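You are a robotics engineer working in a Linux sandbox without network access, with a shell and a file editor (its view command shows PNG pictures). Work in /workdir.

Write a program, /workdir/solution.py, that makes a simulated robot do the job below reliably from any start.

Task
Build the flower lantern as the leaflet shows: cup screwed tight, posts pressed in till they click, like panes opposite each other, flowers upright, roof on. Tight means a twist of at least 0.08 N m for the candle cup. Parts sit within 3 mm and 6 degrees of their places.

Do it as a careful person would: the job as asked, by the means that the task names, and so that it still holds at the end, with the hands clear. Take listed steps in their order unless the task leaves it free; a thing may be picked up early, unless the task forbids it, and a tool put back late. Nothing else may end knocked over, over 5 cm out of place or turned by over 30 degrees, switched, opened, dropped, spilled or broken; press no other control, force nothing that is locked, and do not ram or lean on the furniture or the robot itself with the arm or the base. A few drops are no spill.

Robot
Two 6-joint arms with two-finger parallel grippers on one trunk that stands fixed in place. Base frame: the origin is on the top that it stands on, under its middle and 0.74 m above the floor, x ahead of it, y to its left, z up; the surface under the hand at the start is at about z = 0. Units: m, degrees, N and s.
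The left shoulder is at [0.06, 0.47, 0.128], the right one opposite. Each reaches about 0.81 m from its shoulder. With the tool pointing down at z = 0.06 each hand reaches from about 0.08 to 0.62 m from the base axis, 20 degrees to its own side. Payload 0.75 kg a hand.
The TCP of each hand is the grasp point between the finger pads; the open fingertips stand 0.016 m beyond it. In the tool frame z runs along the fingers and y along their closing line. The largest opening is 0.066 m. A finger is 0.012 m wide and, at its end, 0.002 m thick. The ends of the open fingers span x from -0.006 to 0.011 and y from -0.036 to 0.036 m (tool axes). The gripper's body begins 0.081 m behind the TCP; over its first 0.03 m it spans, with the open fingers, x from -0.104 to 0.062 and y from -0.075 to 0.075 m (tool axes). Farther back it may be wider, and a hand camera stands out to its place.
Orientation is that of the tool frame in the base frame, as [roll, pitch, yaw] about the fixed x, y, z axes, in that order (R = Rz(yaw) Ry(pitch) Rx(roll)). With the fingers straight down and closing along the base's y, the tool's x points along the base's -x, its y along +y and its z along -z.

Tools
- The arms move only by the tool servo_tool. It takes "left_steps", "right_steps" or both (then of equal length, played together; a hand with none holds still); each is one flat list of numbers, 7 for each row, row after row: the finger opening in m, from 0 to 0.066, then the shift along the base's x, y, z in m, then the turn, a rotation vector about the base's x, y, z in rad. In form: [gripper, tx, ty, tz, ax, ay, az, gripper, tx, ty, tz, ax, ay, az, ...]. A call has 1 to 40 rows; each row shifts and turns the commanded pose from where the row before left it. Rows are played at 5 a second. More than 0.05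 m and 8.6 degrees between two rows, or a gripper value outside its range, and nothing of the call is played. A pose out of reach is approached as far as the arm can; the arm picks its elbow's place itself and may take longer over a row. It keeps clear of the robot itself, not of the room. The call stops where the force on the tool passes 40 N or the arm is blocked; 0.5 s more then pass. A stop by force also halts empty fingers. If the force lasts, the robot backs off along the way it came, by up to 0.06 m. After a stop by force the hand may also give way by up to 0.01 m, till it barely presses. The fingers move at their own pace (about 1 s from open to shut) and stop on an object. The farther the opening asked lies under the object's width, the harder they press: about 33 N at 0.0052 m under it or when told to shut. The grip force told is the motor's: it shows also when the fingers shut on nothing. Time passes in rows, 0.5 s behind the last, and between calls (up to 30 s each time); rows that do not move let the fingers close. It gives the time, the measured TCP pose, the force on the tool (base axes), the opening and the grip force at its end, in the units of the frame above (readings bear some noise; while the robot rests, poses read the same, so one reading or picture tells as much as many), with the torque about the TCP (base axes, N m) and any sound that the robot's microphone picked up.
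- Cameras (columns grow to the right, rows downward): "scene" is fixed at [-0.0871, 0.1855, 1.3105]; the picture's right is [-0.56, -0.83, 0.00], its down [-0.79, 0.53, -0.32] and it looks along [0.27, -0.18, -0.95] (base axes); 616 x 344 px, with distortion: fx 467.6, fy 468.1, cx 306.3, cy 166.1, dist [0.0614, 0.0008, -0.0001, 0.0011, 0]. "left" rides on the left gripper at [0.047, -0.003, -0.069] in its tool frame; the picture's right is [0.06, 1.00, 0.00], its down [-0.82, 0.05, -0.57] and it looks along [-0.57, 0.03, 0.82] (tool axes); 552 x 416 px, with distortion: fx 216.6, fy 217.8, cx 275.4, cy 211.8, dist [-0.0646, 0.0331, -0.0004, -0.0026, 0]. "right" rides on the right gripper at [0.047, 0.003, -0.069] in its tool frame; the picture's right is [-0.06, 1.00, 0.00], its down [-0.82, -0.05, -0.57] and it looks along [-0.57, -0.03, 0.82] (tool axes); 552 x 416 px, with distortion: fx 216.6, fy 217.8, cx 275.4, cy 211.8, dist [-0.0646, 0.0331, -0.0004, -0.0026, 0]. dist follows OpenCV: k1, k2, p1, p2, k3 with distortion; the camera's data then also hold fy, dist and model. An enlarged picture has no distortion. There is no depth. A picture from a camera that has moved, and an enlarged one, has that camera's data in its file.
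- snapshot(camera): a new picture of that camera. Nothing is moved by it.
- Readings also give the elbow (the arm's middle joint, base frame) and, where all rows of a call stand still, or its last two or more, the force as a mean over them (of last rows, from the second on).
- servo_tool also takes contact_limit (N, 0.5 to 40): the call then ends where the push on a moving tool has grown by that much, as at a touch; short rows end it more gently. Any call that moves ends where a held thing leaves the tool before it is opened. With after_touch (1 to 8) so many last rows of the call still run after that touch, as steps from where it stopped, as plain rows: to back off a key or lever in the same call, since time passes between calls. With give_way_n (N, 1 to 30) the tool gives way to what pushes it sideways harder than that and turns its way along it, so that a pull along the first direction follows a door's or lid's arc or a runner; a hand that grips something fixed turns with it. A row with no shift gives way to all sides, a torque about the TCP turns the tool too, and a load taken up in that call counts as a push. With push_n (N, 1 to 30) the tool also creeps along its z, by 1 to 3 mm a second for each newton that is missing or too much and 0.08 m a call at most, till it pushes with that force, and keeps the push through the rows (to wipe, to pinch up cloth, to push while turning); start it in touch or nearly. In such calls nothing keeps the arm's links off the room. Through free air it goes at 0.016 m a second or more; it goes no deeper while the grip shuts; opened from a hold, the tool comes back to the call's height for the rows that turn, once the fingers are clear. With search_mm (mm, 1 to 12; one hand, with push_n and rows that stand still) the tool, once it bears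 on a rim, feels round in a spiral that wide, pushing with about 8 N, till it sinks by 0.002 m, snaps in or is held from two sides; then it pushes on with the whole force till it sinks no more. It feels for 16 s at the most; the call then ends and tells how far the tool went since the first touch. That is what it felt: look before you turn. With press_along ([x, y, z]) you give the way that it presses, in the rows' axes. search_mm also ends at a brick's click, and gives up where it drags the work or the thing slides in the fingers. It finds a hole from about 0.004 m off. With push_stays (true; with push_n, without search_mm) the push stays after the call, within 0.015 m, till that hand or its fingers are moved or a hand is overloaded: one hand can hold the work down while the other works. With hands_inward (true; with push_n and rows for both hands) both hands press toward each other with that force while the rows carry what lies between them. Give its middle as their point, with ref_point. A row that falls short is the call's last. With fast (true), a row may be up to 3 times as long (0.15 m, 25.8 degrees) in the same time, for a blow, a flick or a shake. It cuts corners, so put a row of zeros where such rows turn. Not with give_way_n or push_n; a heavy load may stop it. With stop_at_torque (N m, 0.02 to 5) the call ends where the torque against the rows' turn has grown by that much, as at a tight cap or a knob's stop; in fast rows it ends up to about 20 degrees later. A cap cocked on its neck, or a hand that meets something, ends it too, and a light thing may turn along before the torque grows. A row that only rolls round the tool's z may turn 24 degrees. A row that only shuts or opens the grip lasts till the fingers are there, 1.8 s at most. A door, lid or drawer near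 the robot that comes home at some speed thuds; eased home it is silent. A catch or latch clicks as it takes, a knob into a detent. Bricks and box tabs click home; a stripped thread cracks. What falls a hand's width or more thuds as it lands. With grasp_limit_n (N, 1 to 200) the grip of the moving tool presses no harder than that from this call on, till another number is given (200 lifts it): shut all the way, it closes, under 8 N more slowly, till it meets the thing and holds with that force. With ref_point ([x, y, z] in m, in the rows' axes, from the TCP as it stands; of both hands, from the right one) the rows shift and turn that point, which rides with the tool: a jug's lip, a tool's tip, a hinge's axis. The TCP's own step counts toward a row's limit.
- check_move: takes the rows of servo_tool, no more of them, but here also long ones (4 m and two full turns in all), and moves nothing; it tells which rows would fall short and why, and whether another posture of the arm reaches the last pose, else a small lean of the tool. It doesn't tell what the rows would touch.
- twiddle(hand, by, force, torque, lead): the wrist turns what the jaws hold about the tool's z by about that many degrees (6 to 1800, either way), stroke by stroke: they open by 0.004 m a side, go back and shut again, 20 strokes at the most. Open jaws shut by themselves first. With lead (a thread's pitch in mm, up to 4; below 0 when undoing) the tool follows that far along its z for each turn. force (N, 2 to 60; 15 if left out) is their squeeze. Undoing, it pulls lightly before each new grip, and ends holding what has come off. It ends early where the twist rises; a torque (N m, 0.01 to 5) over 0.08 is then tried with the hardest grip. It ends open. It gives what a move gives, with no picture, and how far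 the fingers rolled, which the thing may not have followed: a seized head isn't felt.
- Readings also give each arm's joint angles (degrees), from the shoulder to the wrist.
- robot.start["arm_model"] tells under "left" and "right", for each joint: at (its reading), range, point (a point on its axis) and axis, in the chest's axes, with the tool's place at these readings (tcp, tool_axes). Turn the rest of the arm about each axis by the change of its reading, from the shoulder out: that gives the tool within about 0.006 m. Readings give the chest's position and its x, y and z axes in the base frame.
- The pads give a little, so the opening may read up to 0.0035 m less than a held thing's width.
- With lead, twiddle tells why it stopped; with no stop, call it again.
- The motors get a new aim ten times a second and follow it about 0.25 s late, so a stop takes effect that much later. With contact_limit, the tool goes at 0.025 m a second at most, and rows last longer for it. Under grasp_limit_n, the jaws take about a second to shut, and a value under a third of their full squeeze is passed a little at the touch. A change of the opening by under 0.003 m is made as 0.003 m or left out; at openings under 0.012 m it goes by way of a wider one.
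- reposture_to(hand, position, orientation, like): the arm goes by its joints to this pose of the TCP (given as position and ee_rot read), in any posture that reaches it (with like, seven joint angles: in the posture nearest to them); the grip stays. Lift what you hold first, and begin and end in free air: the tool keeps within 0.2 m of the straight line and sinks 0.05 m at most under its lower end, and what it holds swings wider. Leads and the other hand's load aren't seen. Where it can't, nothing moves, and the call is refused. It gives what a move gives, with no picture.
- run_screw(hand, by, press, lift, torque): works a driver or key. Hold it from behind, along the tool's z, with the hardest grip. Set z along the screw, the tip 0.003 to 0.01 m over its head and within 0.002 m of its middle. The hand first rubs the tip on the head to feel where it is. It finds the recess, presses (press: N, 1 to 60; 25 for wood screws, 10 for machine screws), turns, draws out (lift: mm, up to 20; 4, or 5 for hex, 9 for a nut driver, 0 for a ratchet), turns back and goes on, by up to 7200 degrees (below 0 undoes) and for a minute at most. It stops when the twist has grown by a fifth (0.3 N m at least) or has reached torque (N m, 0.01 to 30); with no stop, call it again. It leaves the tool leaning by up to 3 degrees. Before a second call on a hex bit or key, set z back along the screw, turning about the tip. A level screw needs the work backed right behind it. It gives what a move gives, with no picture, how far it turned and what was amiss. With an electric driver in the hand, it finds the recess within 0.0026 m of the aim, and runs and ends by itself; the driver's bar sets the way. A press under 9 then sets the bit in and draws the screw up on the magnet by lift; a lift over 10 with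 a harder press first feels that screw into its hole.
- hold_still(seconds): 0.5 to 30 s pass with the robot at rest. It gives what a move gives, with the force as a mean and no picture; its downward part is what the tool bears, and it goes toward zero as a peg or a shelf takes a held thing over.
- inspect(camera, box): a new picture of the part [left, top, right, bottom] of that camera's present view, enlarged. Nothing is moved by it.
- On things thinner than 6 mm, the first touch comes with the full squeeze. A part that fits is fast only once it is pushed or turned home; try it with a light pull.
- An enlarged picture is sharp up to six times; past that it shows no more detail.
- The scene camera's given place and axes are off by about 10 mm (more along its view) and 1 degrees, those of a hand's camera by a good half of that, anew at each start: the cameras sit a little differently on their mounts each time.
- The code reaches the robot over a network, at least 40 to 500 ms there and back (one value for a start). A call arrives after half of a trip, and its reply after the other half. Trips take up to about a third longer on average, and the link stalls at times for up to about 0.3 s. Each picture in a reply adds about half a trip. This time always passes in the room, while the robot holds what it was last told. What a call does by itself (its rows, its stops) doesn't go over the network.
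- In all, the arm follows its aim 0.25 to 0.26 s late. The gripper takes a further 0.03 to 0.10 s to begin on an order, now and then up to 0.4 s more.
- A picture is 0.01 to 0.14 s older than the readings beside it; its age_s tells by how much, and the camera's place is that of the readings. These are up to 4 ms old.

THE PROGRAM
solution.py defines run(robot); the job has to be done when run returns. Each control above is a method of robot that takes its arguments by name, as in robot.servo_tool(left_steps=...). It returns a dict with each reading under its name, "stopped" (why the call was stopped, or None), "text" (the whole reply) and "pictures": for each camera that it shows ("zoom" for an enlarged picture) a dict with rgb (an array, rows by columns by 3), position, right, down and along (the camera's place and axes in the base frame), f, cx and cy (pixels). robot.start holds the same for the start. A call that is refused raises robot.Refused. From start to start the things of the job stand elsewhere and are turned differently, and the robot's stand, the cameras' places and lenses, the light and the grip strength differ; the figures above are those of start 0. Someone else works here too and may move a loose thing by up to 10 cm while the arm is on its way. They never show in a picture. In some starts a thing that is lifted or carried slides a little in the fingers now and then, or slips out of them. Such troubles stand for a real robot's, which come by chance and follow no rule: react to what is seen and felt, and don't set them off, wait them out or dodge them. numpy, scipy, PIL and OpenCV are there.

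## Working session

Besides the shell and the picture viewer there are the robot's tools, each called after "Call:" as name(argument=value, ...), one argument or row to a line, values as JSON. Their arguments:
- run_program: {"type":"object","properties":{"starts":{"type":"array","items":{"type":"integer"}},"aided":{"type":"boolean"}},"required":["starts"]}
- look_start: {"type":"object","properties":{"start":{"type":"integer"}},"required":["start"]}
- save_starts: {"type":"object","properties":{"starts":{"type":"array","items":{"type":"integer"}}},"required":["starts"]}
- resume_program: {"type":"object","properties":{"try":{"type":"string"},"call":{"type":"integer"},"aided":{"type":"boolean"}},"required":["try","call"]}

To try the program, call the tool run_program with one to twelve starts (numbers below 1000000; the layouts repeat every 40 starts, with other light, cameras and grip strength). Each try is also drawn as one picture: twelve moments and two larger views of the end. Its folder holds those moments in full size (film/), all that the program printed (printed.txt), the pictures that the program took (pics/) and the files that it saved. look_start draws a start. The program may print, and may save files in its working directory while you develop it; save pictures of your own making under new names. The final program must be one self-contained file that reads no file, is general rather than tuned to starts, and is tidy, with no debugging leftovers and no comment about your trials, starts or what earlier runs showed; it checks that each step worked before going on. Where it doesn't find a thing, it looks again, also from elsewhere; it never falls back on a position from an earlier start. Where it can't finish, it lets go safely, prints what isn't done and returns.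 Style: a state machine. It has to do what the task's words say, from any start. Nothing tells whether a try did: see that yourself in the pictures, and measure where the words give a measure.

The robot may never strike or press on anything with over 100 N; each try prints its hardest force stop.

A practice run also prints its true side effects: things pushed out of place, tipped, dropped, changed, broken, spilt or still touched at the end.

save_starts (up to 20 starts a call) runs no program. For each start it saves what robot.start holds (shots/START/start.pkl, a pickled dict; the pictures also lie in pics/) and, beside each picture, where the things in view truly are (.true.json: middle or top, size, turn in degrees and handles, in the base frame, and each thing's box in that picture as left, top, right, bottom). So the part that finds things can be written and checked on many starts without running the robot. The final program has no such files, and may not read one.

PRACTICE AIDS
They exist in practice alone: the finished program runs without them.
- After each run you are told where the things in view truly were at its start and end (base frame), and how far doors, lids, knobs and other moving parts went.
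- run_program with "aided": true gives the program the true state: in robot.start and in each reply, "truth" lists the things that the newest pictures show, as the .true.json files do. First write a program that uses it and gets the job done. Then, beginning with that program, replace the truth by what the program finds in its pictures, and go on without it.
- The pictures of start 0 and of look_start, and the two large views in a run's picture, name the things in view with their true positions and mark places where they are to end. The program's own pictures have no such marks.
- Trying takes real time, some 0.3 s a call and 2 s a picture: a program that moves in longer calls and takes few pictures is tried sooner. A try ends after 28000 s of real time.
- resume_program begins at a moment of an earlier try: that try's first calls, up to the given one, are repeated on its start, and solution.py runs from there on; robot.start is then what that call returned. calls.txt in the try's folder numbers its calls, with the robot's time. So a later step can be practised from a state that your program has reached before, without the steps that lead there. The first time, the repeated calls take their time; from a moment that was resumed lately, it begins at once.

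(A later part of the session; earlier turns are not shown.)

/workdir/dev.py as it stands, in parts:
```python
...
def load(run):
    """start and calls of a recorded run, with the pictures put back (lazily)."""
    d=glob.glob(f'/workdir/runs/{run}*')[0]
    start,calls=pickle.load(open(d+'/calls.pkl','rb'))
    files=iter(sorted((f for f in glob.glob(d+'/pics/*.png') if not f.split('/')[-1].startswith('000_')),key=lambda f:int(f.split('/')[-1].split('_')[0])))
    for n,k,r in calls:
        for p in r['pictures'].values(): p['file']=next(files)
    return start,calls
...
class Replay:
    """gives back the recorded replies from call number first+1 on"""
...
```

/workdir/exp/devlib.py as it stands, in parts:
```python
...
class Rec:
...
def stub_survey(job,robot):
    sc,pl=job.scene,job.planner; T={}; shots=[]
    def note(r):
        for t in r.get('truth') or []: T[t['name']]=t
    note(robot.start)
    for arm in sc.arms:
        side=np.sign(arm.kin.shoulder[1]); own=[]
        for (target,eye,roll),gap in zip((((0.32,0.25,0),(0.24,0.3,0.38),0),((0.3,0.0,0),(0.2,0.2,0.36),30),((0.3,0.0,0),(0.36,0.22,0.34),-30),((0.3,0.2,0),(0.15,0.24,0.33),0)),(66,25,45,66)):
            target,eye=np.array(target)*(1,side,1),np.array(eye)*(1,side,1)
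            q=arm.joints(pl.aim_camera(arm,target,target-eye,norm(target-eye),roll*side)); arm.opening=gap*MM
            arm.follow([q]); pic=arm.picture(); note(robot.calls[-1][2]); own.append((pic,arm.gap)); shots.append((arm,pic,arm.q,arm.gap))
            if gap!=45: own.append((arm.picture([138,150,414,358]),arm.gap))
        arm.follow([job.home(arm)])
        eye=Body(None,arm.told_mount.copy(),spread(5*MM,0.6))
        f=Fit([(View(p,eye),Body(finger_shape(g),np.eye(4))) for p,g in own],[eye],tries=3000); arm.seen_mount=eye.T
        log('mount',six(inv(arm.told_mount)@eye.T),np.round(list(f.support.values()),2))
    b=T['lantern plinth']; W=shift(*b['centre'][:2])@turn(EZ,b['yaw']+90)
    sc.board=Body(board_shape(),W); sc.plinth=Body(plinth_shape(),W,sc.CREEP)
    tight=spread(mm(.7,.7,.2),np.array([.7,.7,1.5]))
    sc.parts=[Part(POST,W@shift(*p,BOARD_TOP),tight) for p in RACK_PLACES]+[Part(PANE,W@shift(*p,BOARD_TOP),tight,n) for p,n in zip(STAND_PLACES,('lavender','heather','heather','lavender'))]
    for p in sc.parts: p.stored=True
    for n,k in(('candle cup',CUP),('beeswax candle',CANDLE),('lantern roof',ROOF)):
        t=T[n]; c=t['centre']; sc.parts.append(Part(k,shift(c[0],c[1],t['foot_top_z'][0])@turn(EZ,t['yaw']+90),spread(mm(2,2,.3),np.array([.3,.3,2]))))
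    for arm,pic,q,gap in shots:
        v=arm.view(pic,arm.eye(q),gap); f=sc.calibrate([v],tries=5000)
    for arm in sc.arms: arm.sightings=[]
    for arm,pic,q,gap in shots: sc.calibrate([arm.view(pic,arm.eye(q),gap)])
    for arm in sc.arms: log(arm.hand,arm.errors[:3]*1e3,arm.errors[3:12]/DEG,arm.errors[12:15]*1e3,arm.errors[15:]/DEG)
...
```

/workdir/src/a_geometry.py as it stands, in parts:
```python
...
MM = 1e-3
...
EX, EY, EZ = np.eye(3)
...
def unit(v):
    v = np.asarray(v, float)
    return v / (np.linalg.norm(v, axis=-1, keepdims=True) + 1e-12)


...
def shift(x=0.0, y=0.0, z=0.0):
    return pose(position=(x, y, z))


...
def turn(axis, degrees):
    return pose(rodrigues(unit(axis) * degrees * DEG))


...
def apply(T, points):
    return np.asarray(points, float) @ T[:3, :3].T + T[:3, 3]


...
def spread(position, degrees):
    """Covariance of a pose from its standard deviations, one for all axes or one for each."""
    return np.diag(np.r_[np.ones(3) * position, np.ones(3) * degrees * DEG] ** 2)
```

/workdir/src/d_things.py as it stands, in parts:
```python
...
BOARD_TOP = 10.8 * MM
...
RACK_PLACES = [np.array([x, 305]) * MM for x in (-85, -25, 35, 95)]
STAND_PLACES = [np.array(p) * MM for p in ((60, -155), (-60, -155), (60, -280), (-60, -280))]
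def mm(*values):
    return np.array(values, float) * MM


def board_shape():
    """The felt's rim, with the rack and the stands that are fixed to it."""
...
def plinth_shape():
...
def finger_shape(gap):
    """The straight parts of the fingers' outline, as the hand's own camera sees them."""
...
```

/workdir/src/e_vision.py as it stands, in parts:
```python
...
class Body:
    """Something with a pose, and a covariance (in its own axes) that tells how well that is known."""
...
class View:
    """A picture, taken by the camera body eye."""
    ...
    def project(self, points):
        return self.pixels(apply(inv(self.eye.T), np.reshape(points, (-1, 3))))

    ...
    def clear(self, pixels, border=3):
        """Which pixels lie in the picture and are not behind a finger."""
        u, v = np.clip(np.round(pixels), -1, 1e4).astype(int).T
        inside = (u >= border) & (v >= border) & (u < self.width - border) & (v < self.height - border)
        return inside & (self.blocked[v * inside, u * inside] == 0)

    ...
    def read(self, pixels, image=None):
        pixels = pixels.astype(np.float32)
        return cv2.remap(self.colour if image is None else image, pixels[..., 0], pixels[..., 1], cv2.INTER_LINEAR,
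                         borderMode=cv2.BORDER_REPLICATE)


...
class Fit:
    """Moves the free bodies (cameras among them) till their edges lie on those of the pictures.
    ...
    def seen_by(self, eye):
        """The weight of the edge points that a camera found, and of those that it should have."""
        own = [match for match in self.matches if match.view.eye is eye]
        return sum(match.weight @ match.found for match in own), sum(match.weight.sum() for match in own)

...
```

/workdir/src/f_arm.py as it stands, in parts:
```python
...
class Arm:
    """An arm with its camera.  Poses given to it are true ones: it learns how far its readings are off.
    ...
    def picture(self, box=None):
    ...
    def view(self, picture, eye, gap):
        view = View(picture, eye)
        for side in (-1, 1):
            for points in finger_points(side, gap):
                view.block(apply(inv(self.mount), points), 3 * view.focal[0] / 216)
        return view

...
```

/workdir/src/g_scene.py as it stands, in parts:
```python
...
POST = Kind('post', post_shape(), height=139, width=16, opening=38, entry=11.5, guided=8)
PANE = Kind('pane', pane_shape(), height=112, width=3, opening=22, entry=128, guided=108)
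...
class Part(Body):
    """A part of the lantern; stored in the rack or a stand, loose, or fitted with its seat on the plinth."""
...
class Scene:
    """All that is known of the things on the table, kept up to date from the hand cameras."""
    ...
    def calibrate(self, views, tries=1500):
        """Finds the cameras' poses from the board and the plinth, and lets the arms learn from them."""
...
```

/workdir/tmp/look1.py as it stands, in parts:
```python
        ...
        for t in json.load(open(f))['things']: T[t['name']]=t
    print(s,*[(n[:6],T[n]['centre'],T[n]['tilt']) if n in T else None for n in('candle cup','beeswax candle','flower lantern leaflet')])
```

View /workdir/tmp/m.png

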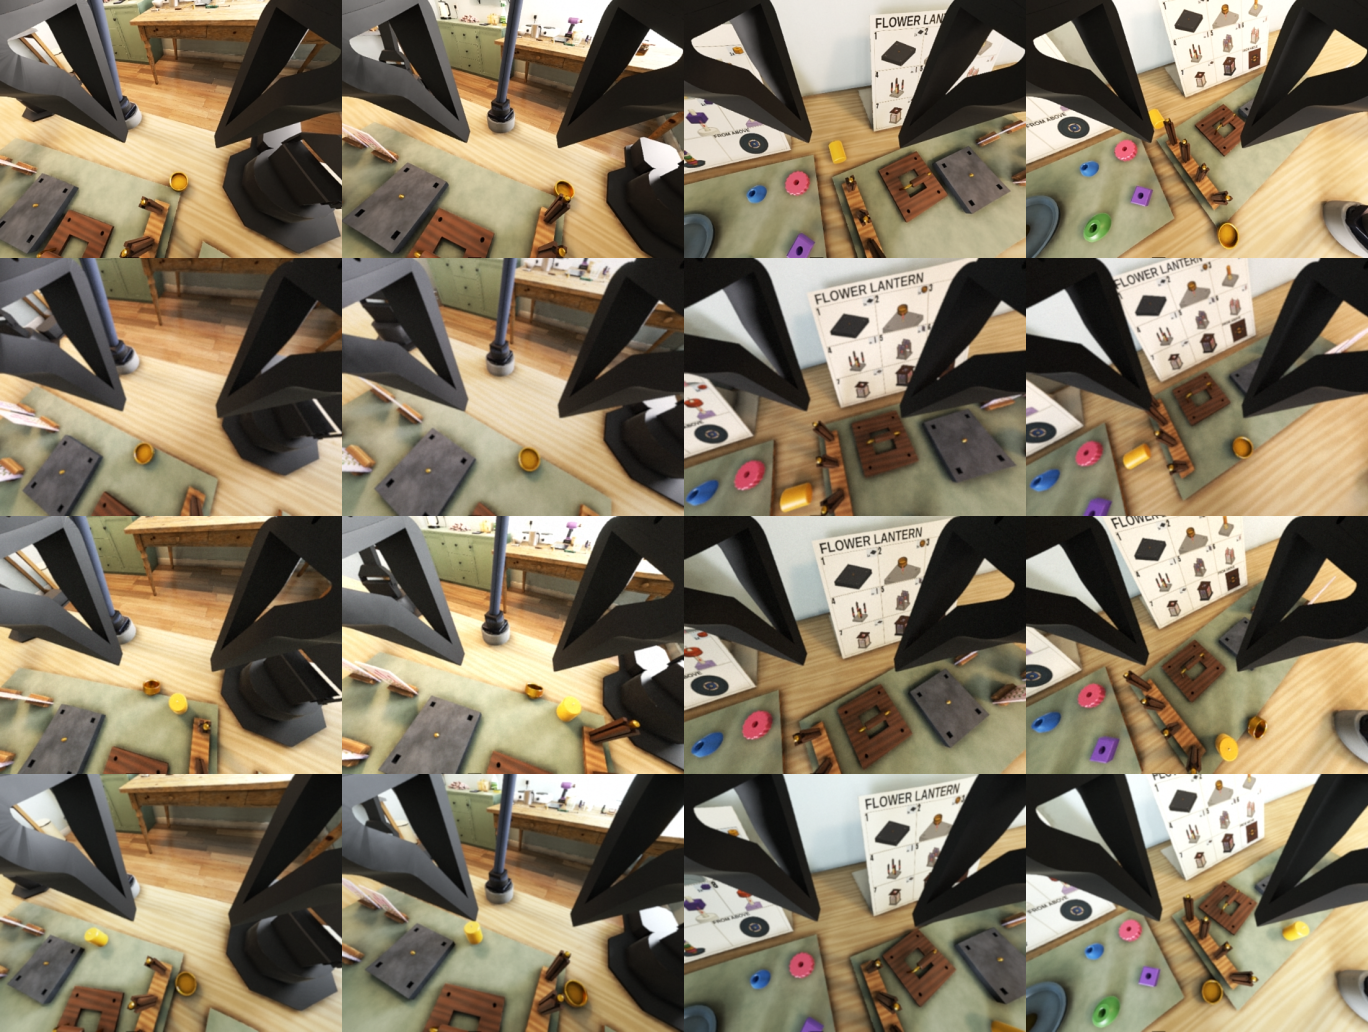

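```bash
cd /workdir && cat > tmp/sv2.py <<'E'
import sys,time; sys.path.insert(0,'/workdir')
from dev import *
Arm.take_command=lambda s:None
def truth(run):
    s,c=load(run); T={}
    for r in [s]+[x[2] for x in c]:
        for t in r.get('truth') or []: T.setdefault(t['name'],t)
    return T
def shots(run):
    robot=Replay(run); sc=Scene(robot); out=[]
    for i,(n,k,r) in enumerate(robot.rec):
        if n in('snapshot','inspect'):
            arm=sc.arms[k['camera']=='right']; robot.n=i
            p=arm.picture(k.get('box')); out.append((arm,p,arm.q,arm.gap,n=='inspect'))
        else:
            for a in sc.arms: a.note(r)
    for arm in sc.arms:
        eye=Body(None,arm.told_mount.copy(),spread(5*MM,0.6))
        f=Fit([(View(p,eye),Body(finger_shape(g),np.eye(4))) for a,p,q,g,z in out if a is arm],[eye],tries=3000); arm.seen_mount=eye.T
        arm.msup=np.mean(list(f.support.values()))
    return sc,out
if __name__=='__main__':
  for s in range(12):
    run=f'017_start{s}'+('' if s!=1 else '/'); sc,out=shots(run); T=truth(run)
    b=T['lantern plinth']; W=shift(*b['centre'][:2])@turn(EZ,b['yaw']+90)
    sc.board=Body(board_shape(),W); sc.plinth=Body(plinth_shape(),W,sc.CREEP)
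    sc.parts=[Part(POST,W@shift(*p,BOARD_TOP),None) for p in RACK_PLACES]+[Part(PANE,W@shift(*p,BOARD_TOP),None,n) for p,n in zip(STAND_PLACES,('lavender','heather','heather','lavender'))]
    for p in sc.parts: p.stored=True
    t0=time.time(); o=[x for x in out if not x[4]]; order=[3,4,2,6,5,1,0]; o=[o[k+j] for j in(0,7) for k in order]
    r=[]
    for arm,p,q,g,z in o:
        v=arm.view(p,arm.eye(q),g); f=sc.calibrate([v],tries=5000); a,n=f.seen_by(v.eye); r.append('%d/%d'%(100*a/max(n,1),n))
    V=[arm.view(p,arm.eye(q),g) for arm,p,q,g,z in o]
    for arm in sc.arms: arm.sightings=[]
    r2=[]
    for v in V:
        f=sc.calibrate([v]); a,n=f.seen_by(v.eye); r2.append('%d'%(100*a/max(n,1)))
    print(s,[round(a.msup,2) for a in sc.arms],*r,'|',*r2,round(time.time()-t0),flush=True)
    pickle.dump((W,T,[(v.eye.arm.hand,p,v.eye.T,v.blocked) for v,(arm,p,q,g,z) in zip(V,o)]),open(f'tmp/cal{s}.pkl','wb'))
E
sed -i "s#d=glob.glob(f'/workdir/runs/{run}\*')\[0\]#d=sorted(glob.glob(f'/workdir/runs/{run}*'.replace('/*','')))[0]#" dev.py; grep -n "glob.glob(f'/workdir/runs" dev.py | cut -c1-120; OMP_NUM_THREADS=1 python tmp/sv2.py
```

```text
37:    d=sorted(glob.glob(f'/workdir/runs/{run}*'.replace('/*','')))[0]
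60:    d=sorted(glob.glob(f'/workdir/runs/{run}*'.replace('/*','')))[0]; S=pickle.load(open(d+'/states.pkl','rb'))[n-1]
0 [np.float64(0.95), np.float64(0.89)] 92/311 82/416 86/307 87/316 89/295 91/230 94/224 81/519 92/328 80/519 91/282 89/194 89/275 93/276 | 93 82 85 87 88 91 94 81 92 80 91 89 89 92 2
1 [np.float64(0.93), np.float64(0.93)] 87/335 92/335 88/319 91/263 89/259 87/246 88/233 81/521 94/328 80/537 92/270 91/231 89/312 91/322 | 87 93 87 91 89 88 88 81 94 80 92 91 89 91 2
2 [np.float64(0.96), np.float64(0.89)] 88/304 97/313 83/285 88/287 84/242 84/292 91/233 80/492 92/331 78/511 95/257 89/338 85/227 81/198 | 88 96 83 88 84 84 91 80 92 78 95 89 84 81 2
3 [np.float64(0.92), np.float64(0.91)] 89/327 89/382 89/315 97/262 90/211 88/301 89/268 82/514 93/357 82/504 92/323 87/260 88/293 83/322 | 89 90 89 96 90 88 89 82 93 82 92 87 88 83 2
4 [np.float64(0.94), np.float64(0.9)] 89/335 86/318 80/339 88/279 81/274 88/183 92/228 83/524 89/282 83/559 93/235 91/253 93/254 92/229 | 88 85 80 87 83 89 92 83 89 84 93 89 93 91 2
5 [np.float64(0.95), np.float64(0.92)] 91/311 87/365 89/305 91/278 88/241 87/323 90/282 82/514 92/320 82/524 93/293 86/247 91/258 89/282 | 91 89 90 92 88 87 90 82 92 82 92 87 91 89 2
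6 [np.float64(0.95), np.float64(0.85)] 67/360 81/348 64/434 86/331 91/307 83/159 96/164 77/384 93/305 72/450 87/354 89/263 84/174 78/171 | 95 84 67 89 92 85 96 76 93 71 85 89 85 79 2
7 [np.float64(0.96), np.float64(0.9)] 95/297 84/381 83/296 84/306 88/311 95/198 95/170 80/471 92/302 76/498 96/301 92/264 87/153 89/151 | 94 83 84 86 88 94 95 79 92 77 96 92 87 89 2
8 [np.float64(0.94), np.float64(0.91)] 86/323 91/410 84/329 86/309 84/242 88/314 90/227 83/524 88/291 85/555 93/232 91/292 93/221 93/215 | 87 91 85 86 83 88 90 83 89 85 93 91 93 93 2
9 [np.float64(0.94), np.float64(0.88)] 89/483 83/358 87/482 83/307 88/198 88/178 90/240 73/452 94/384 75/465 90/357 90/270 85/313 87/300 | 89 83 87 84 87 88 91 74 94 74 90 89 86 87 2
10 [np.float64(0.95), np.float64(0.86)] 92/300 86/381 80/285 88/297 86/216 87/311 91/271 79/492 96/368 77/489 97/360 93/269 90/290 88/262 | 91 87 80 88 86 87 91 79 95 77 97 93 90 88 2
11 [np.float64(0.95), np.float64(0.91)] 90/276 82/338 83/325 81/321 86/323 92/173 91/158 81/476 94/291 82/492 96/289 94/325 91/197 89/224 | 89 80 83 80 86 94 91 81 94 82 96 94 92 89 2
```

```bash
cd /workdir && cat > tmp/col.py <<'E'
import sys,time; sys.path.insert(0,'/workdir')
from dev import *
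import matplotlib; matplotlib.use('Agg'); import matplotlib.pyplot as plt
fig,ax=plt.subplots(1,2,figsize=(14,6.5)); seen=set()
for s in range(12):
    W,T,V=pickle.load(open(f'tmp/cal{s}.pkl','rb'))
    P={'plinth':apply(W,mm(*[(x,y,30) for x in(-30,0,30) for y in(-30,30)])),'felt':apply(W,mm(*[(x,-95,10) for x in(-120,-60,0,60,120)],(-110,-30,10),(110,-30,10))),'table':apply(W,mm(*[(-165,y,0) for y in(-200,-100,0,50)]))}
    c=np.array(T['candle cup']['centre']); P['cup']=c+mm(*[(x,y,3) for x in(-10,0,10) for y in(-10,0,10)])
    c=np.array(T['beeswax candle']['centre']); P['candle']=c+mm(*[(x,y,3) for x in(-8,0,8) for y in(-8,0,8)])
    r=T['lantern roof']; P['roof']=apply(shift(*r['centre'][:2])@turn(EZ,r['yaw']),mm(*[(x,y,20) for x in(-45,45) for y in(-20,20)]))
    P['rack']=apply(W,mm(*[(x,305,21) for x in(-55,5,65)]))
    P['post']=apply(W,mm(*[(x,305,z) for x in(-85,-25,35,95) for z in(60,100)]))
    for k,n in enumerate(('lav','hea','hea2','lav2')): P[n]=apply(W@shift(*STAND_PLACES[k]),mm(*[(0,y,z) for y in range(-36,37,4) for z in range(40,115,4)]))
    for hand,p,E,blocked in V:
        v=View(p,Body(None,E)); v.blocked=blocked
        for k,(n,pts) in enumerate(P.items()):
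            if (hand=='right')!=(n[:3] in('lav','hea')) : continue
            px=v.project(pts); ok=v.clear(px,6)
            if ok.mean()<0.7: continue
            if n[:3] in('lav','hea') and abs(unit(pts.mean(0)-E[:3,3])@W[:3,0])<0.25: continue
            c=v.read(px[ok][None])[0]; c=c.mean(0) if n[:3] in('lav','hea') else np.median(c,0)
            col=dict(plinth='k',felt='g',table='y',cup='orange',candle='m',roof='brown',rack='c',post='r',lav='b',hea='pink')[n.rstrip('2')]
            ax[0].plot(c[1]/(c[0]+10),c[2]/(c[0]+10),'.',c=col,label=None if col in seen else n); seen.add(col)
            ax[1].plot(c[0],c[2]/(c[0]+10),'.',c=col)
ax[0].legend(); ax[0].grid(); ax[1].grid(); ax[0].set_xlabel('red/L'); ax[0].set_ylabel('yellow/L'); ax[1].set_xlabel('L'); plt.tight_layout(); plt.savefig('tmp/m.png',dpi=80)
E
OMP_NUM_THREADS=1 python tmp/col.py
```

```text
Traceback (most recent call last):
  File "/workdir/tmp/col.py", line 3, in <module>
    import matplotlib; matplotlib.use('Agg'); import matplotlib.pyplot as plt
    ^^^^^^^^^^^^^^^^^
ModuleNotFoundError: No module named 'matplotlib'
```

View /workdir/tmp/m.png

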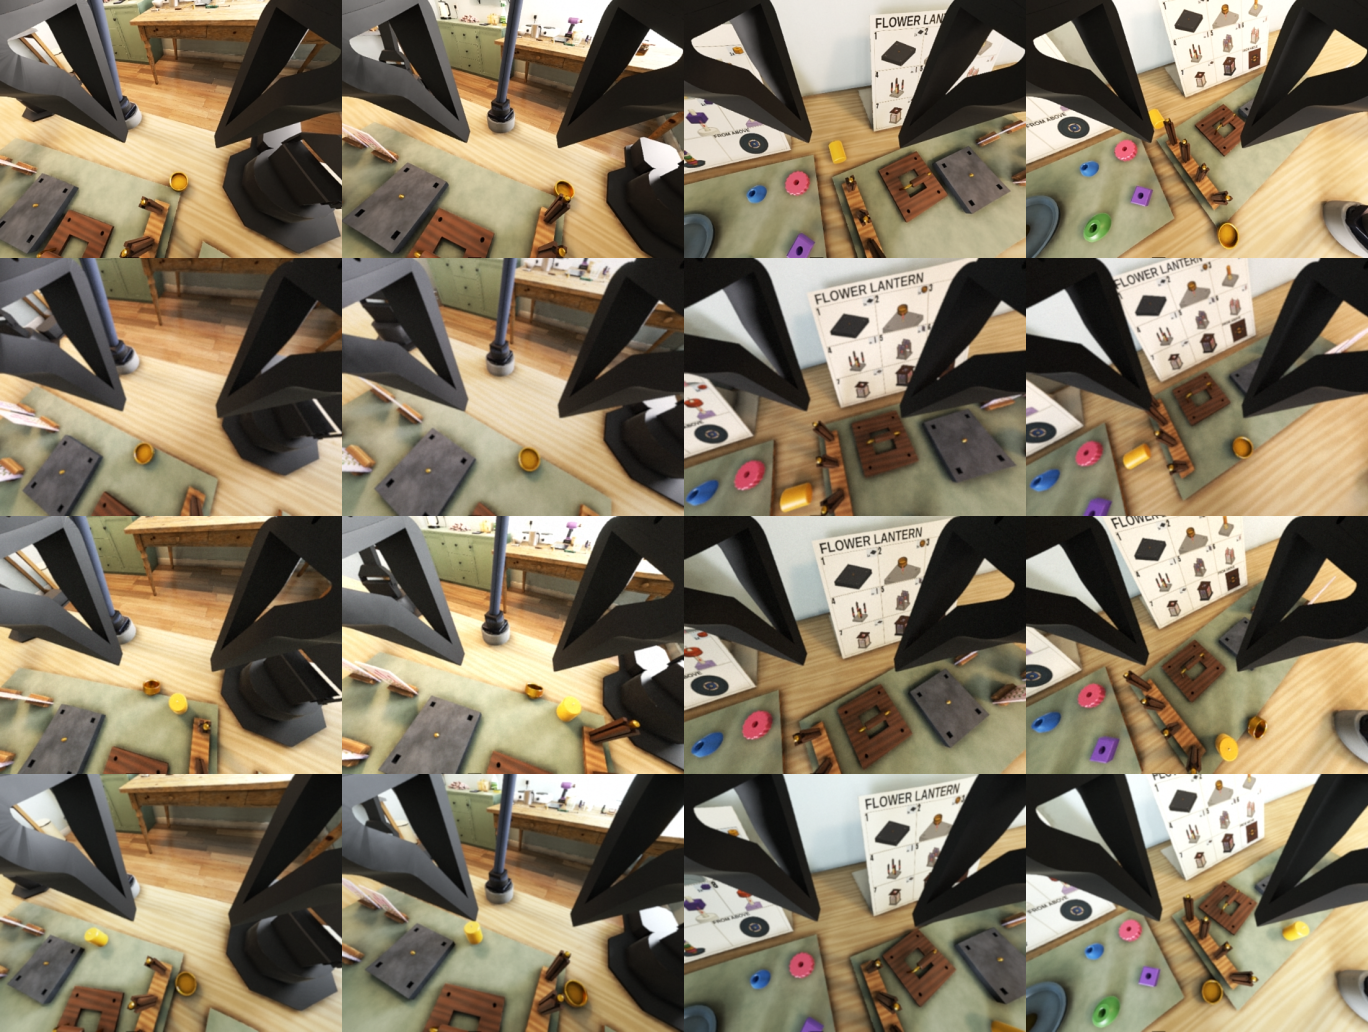

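```bash
cd /workdir && python - <<'E'
import re
s=open('tmp/col.py').read()
s=s.replace("import matplotlib; matplotlib.use('Agg'); import matplotlib.pyplot as plt\nfig,ax=plt.subplots(1,2,figsize=(14,6.5)); seen=set()","D={}")
s=s[:s.index("            col=dict")]+"""            D.setdefault(n.rstrip('2'),[]).append((c[1]/(c[0]+10),c[2]/(c[0]+10),c[0],s))
for n,a in D.items():
    a=np.array(a); print(n.ljust(7),len(a),*[np.percentile(a[:,k],(2,15,50,85,98)).round(2) for k in range(3)])
for n in('lav','hea'):
    a=np.array(D[n]); print(n,*[a[a[:,3]==s,:2].mean(0).round(2) for s in range(12)])
"""
open('tmp/col.py','w').write(s)
E
OMP_NUM_THREADS=1 python tmp/col.py
```

```text
plinth  59 [-0.03  0.    0.04  0.07  0.1 ] [-0.05 -0.01  0.02  0.06  0.08] [ 68.87  73.59  93.76 108.17 123.78]
felt    42 [-0.04 -0.02  0.02  0.04  0.05] [0.1  0.12 0.14 0.18 0.2 ] [110.65 121.22 145.64 174.05 204.74]
roof    50 [0.46 0.49 0.51 0.57 0.59] [0.34 0.37 0.39 0.43 0.46] [44.24 49.51 64.57 74.38 80.88]
table   48 [0.05 0.08 0.11 0.16 0.18] [0.16 0.18 0.21 0.24 0.26] [157.29 180.26 202.94 220.92 232.15]
candle  48 [0.03 0.09 0.13 0.27 0.47] [0.38 0.46 0.51 0.63 0.66] [100.35 163.17 192.02 207.93 221.14]
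rack    28 [0.4  0.41 0.48 0.53 0.58] [0.34 0.38 0.44 0.48 0.52] [ 33.81  62.21  90.33 132.54 139.81]
post    29 [0.37 0.39 0.48 0.51 0.69] [0.29 0.31 0.37 0.38 0.44] [15.7  28.95 42.66 50.66 58.8 ]
cup     53 [0.03 0.35 0.47 0.56 0.69] [0.34 0.67 0.7  0.73 0.76] [ 60.05  79.85 119.22 164.6  222.2 ]
lav     43 [0.01 0.03 0.05 0.07 0.1 ] [-0.07 -0.04 -0.02 -0.    0.02] [163.32 189.93 205.9  223.89 238.02]
hea     36 [0.07 0.11 0.17 0.23 0.26] [0.04 0.05 0.08 0.12 0.14] [149.18 166.   194.52 223.43 233.25]
lav [ 0.07 -0.01] [ 0.06 -0.01] [ 0.06 -0.01] [ 0.03 -0.04] [ 0.02 -0.07] [ 0.06 -0.02] [ 0.06 -0.02] [0.07 0.  ] [ 0.06 -0.02] [ 0.07 -0.01] [ 0.03 -0.01] [ 0.04 -0.02]
hea [0.22 0.11] [0.23 0.12] [0.14 0.08] [0.15 0.07] [0.19 0.08] [0.2 0.1] [0.16 0.08] [0.13 0.07] [0.14 0.07] [0.21 0.12] [0.09 0.05] [0.08 0.04]
```

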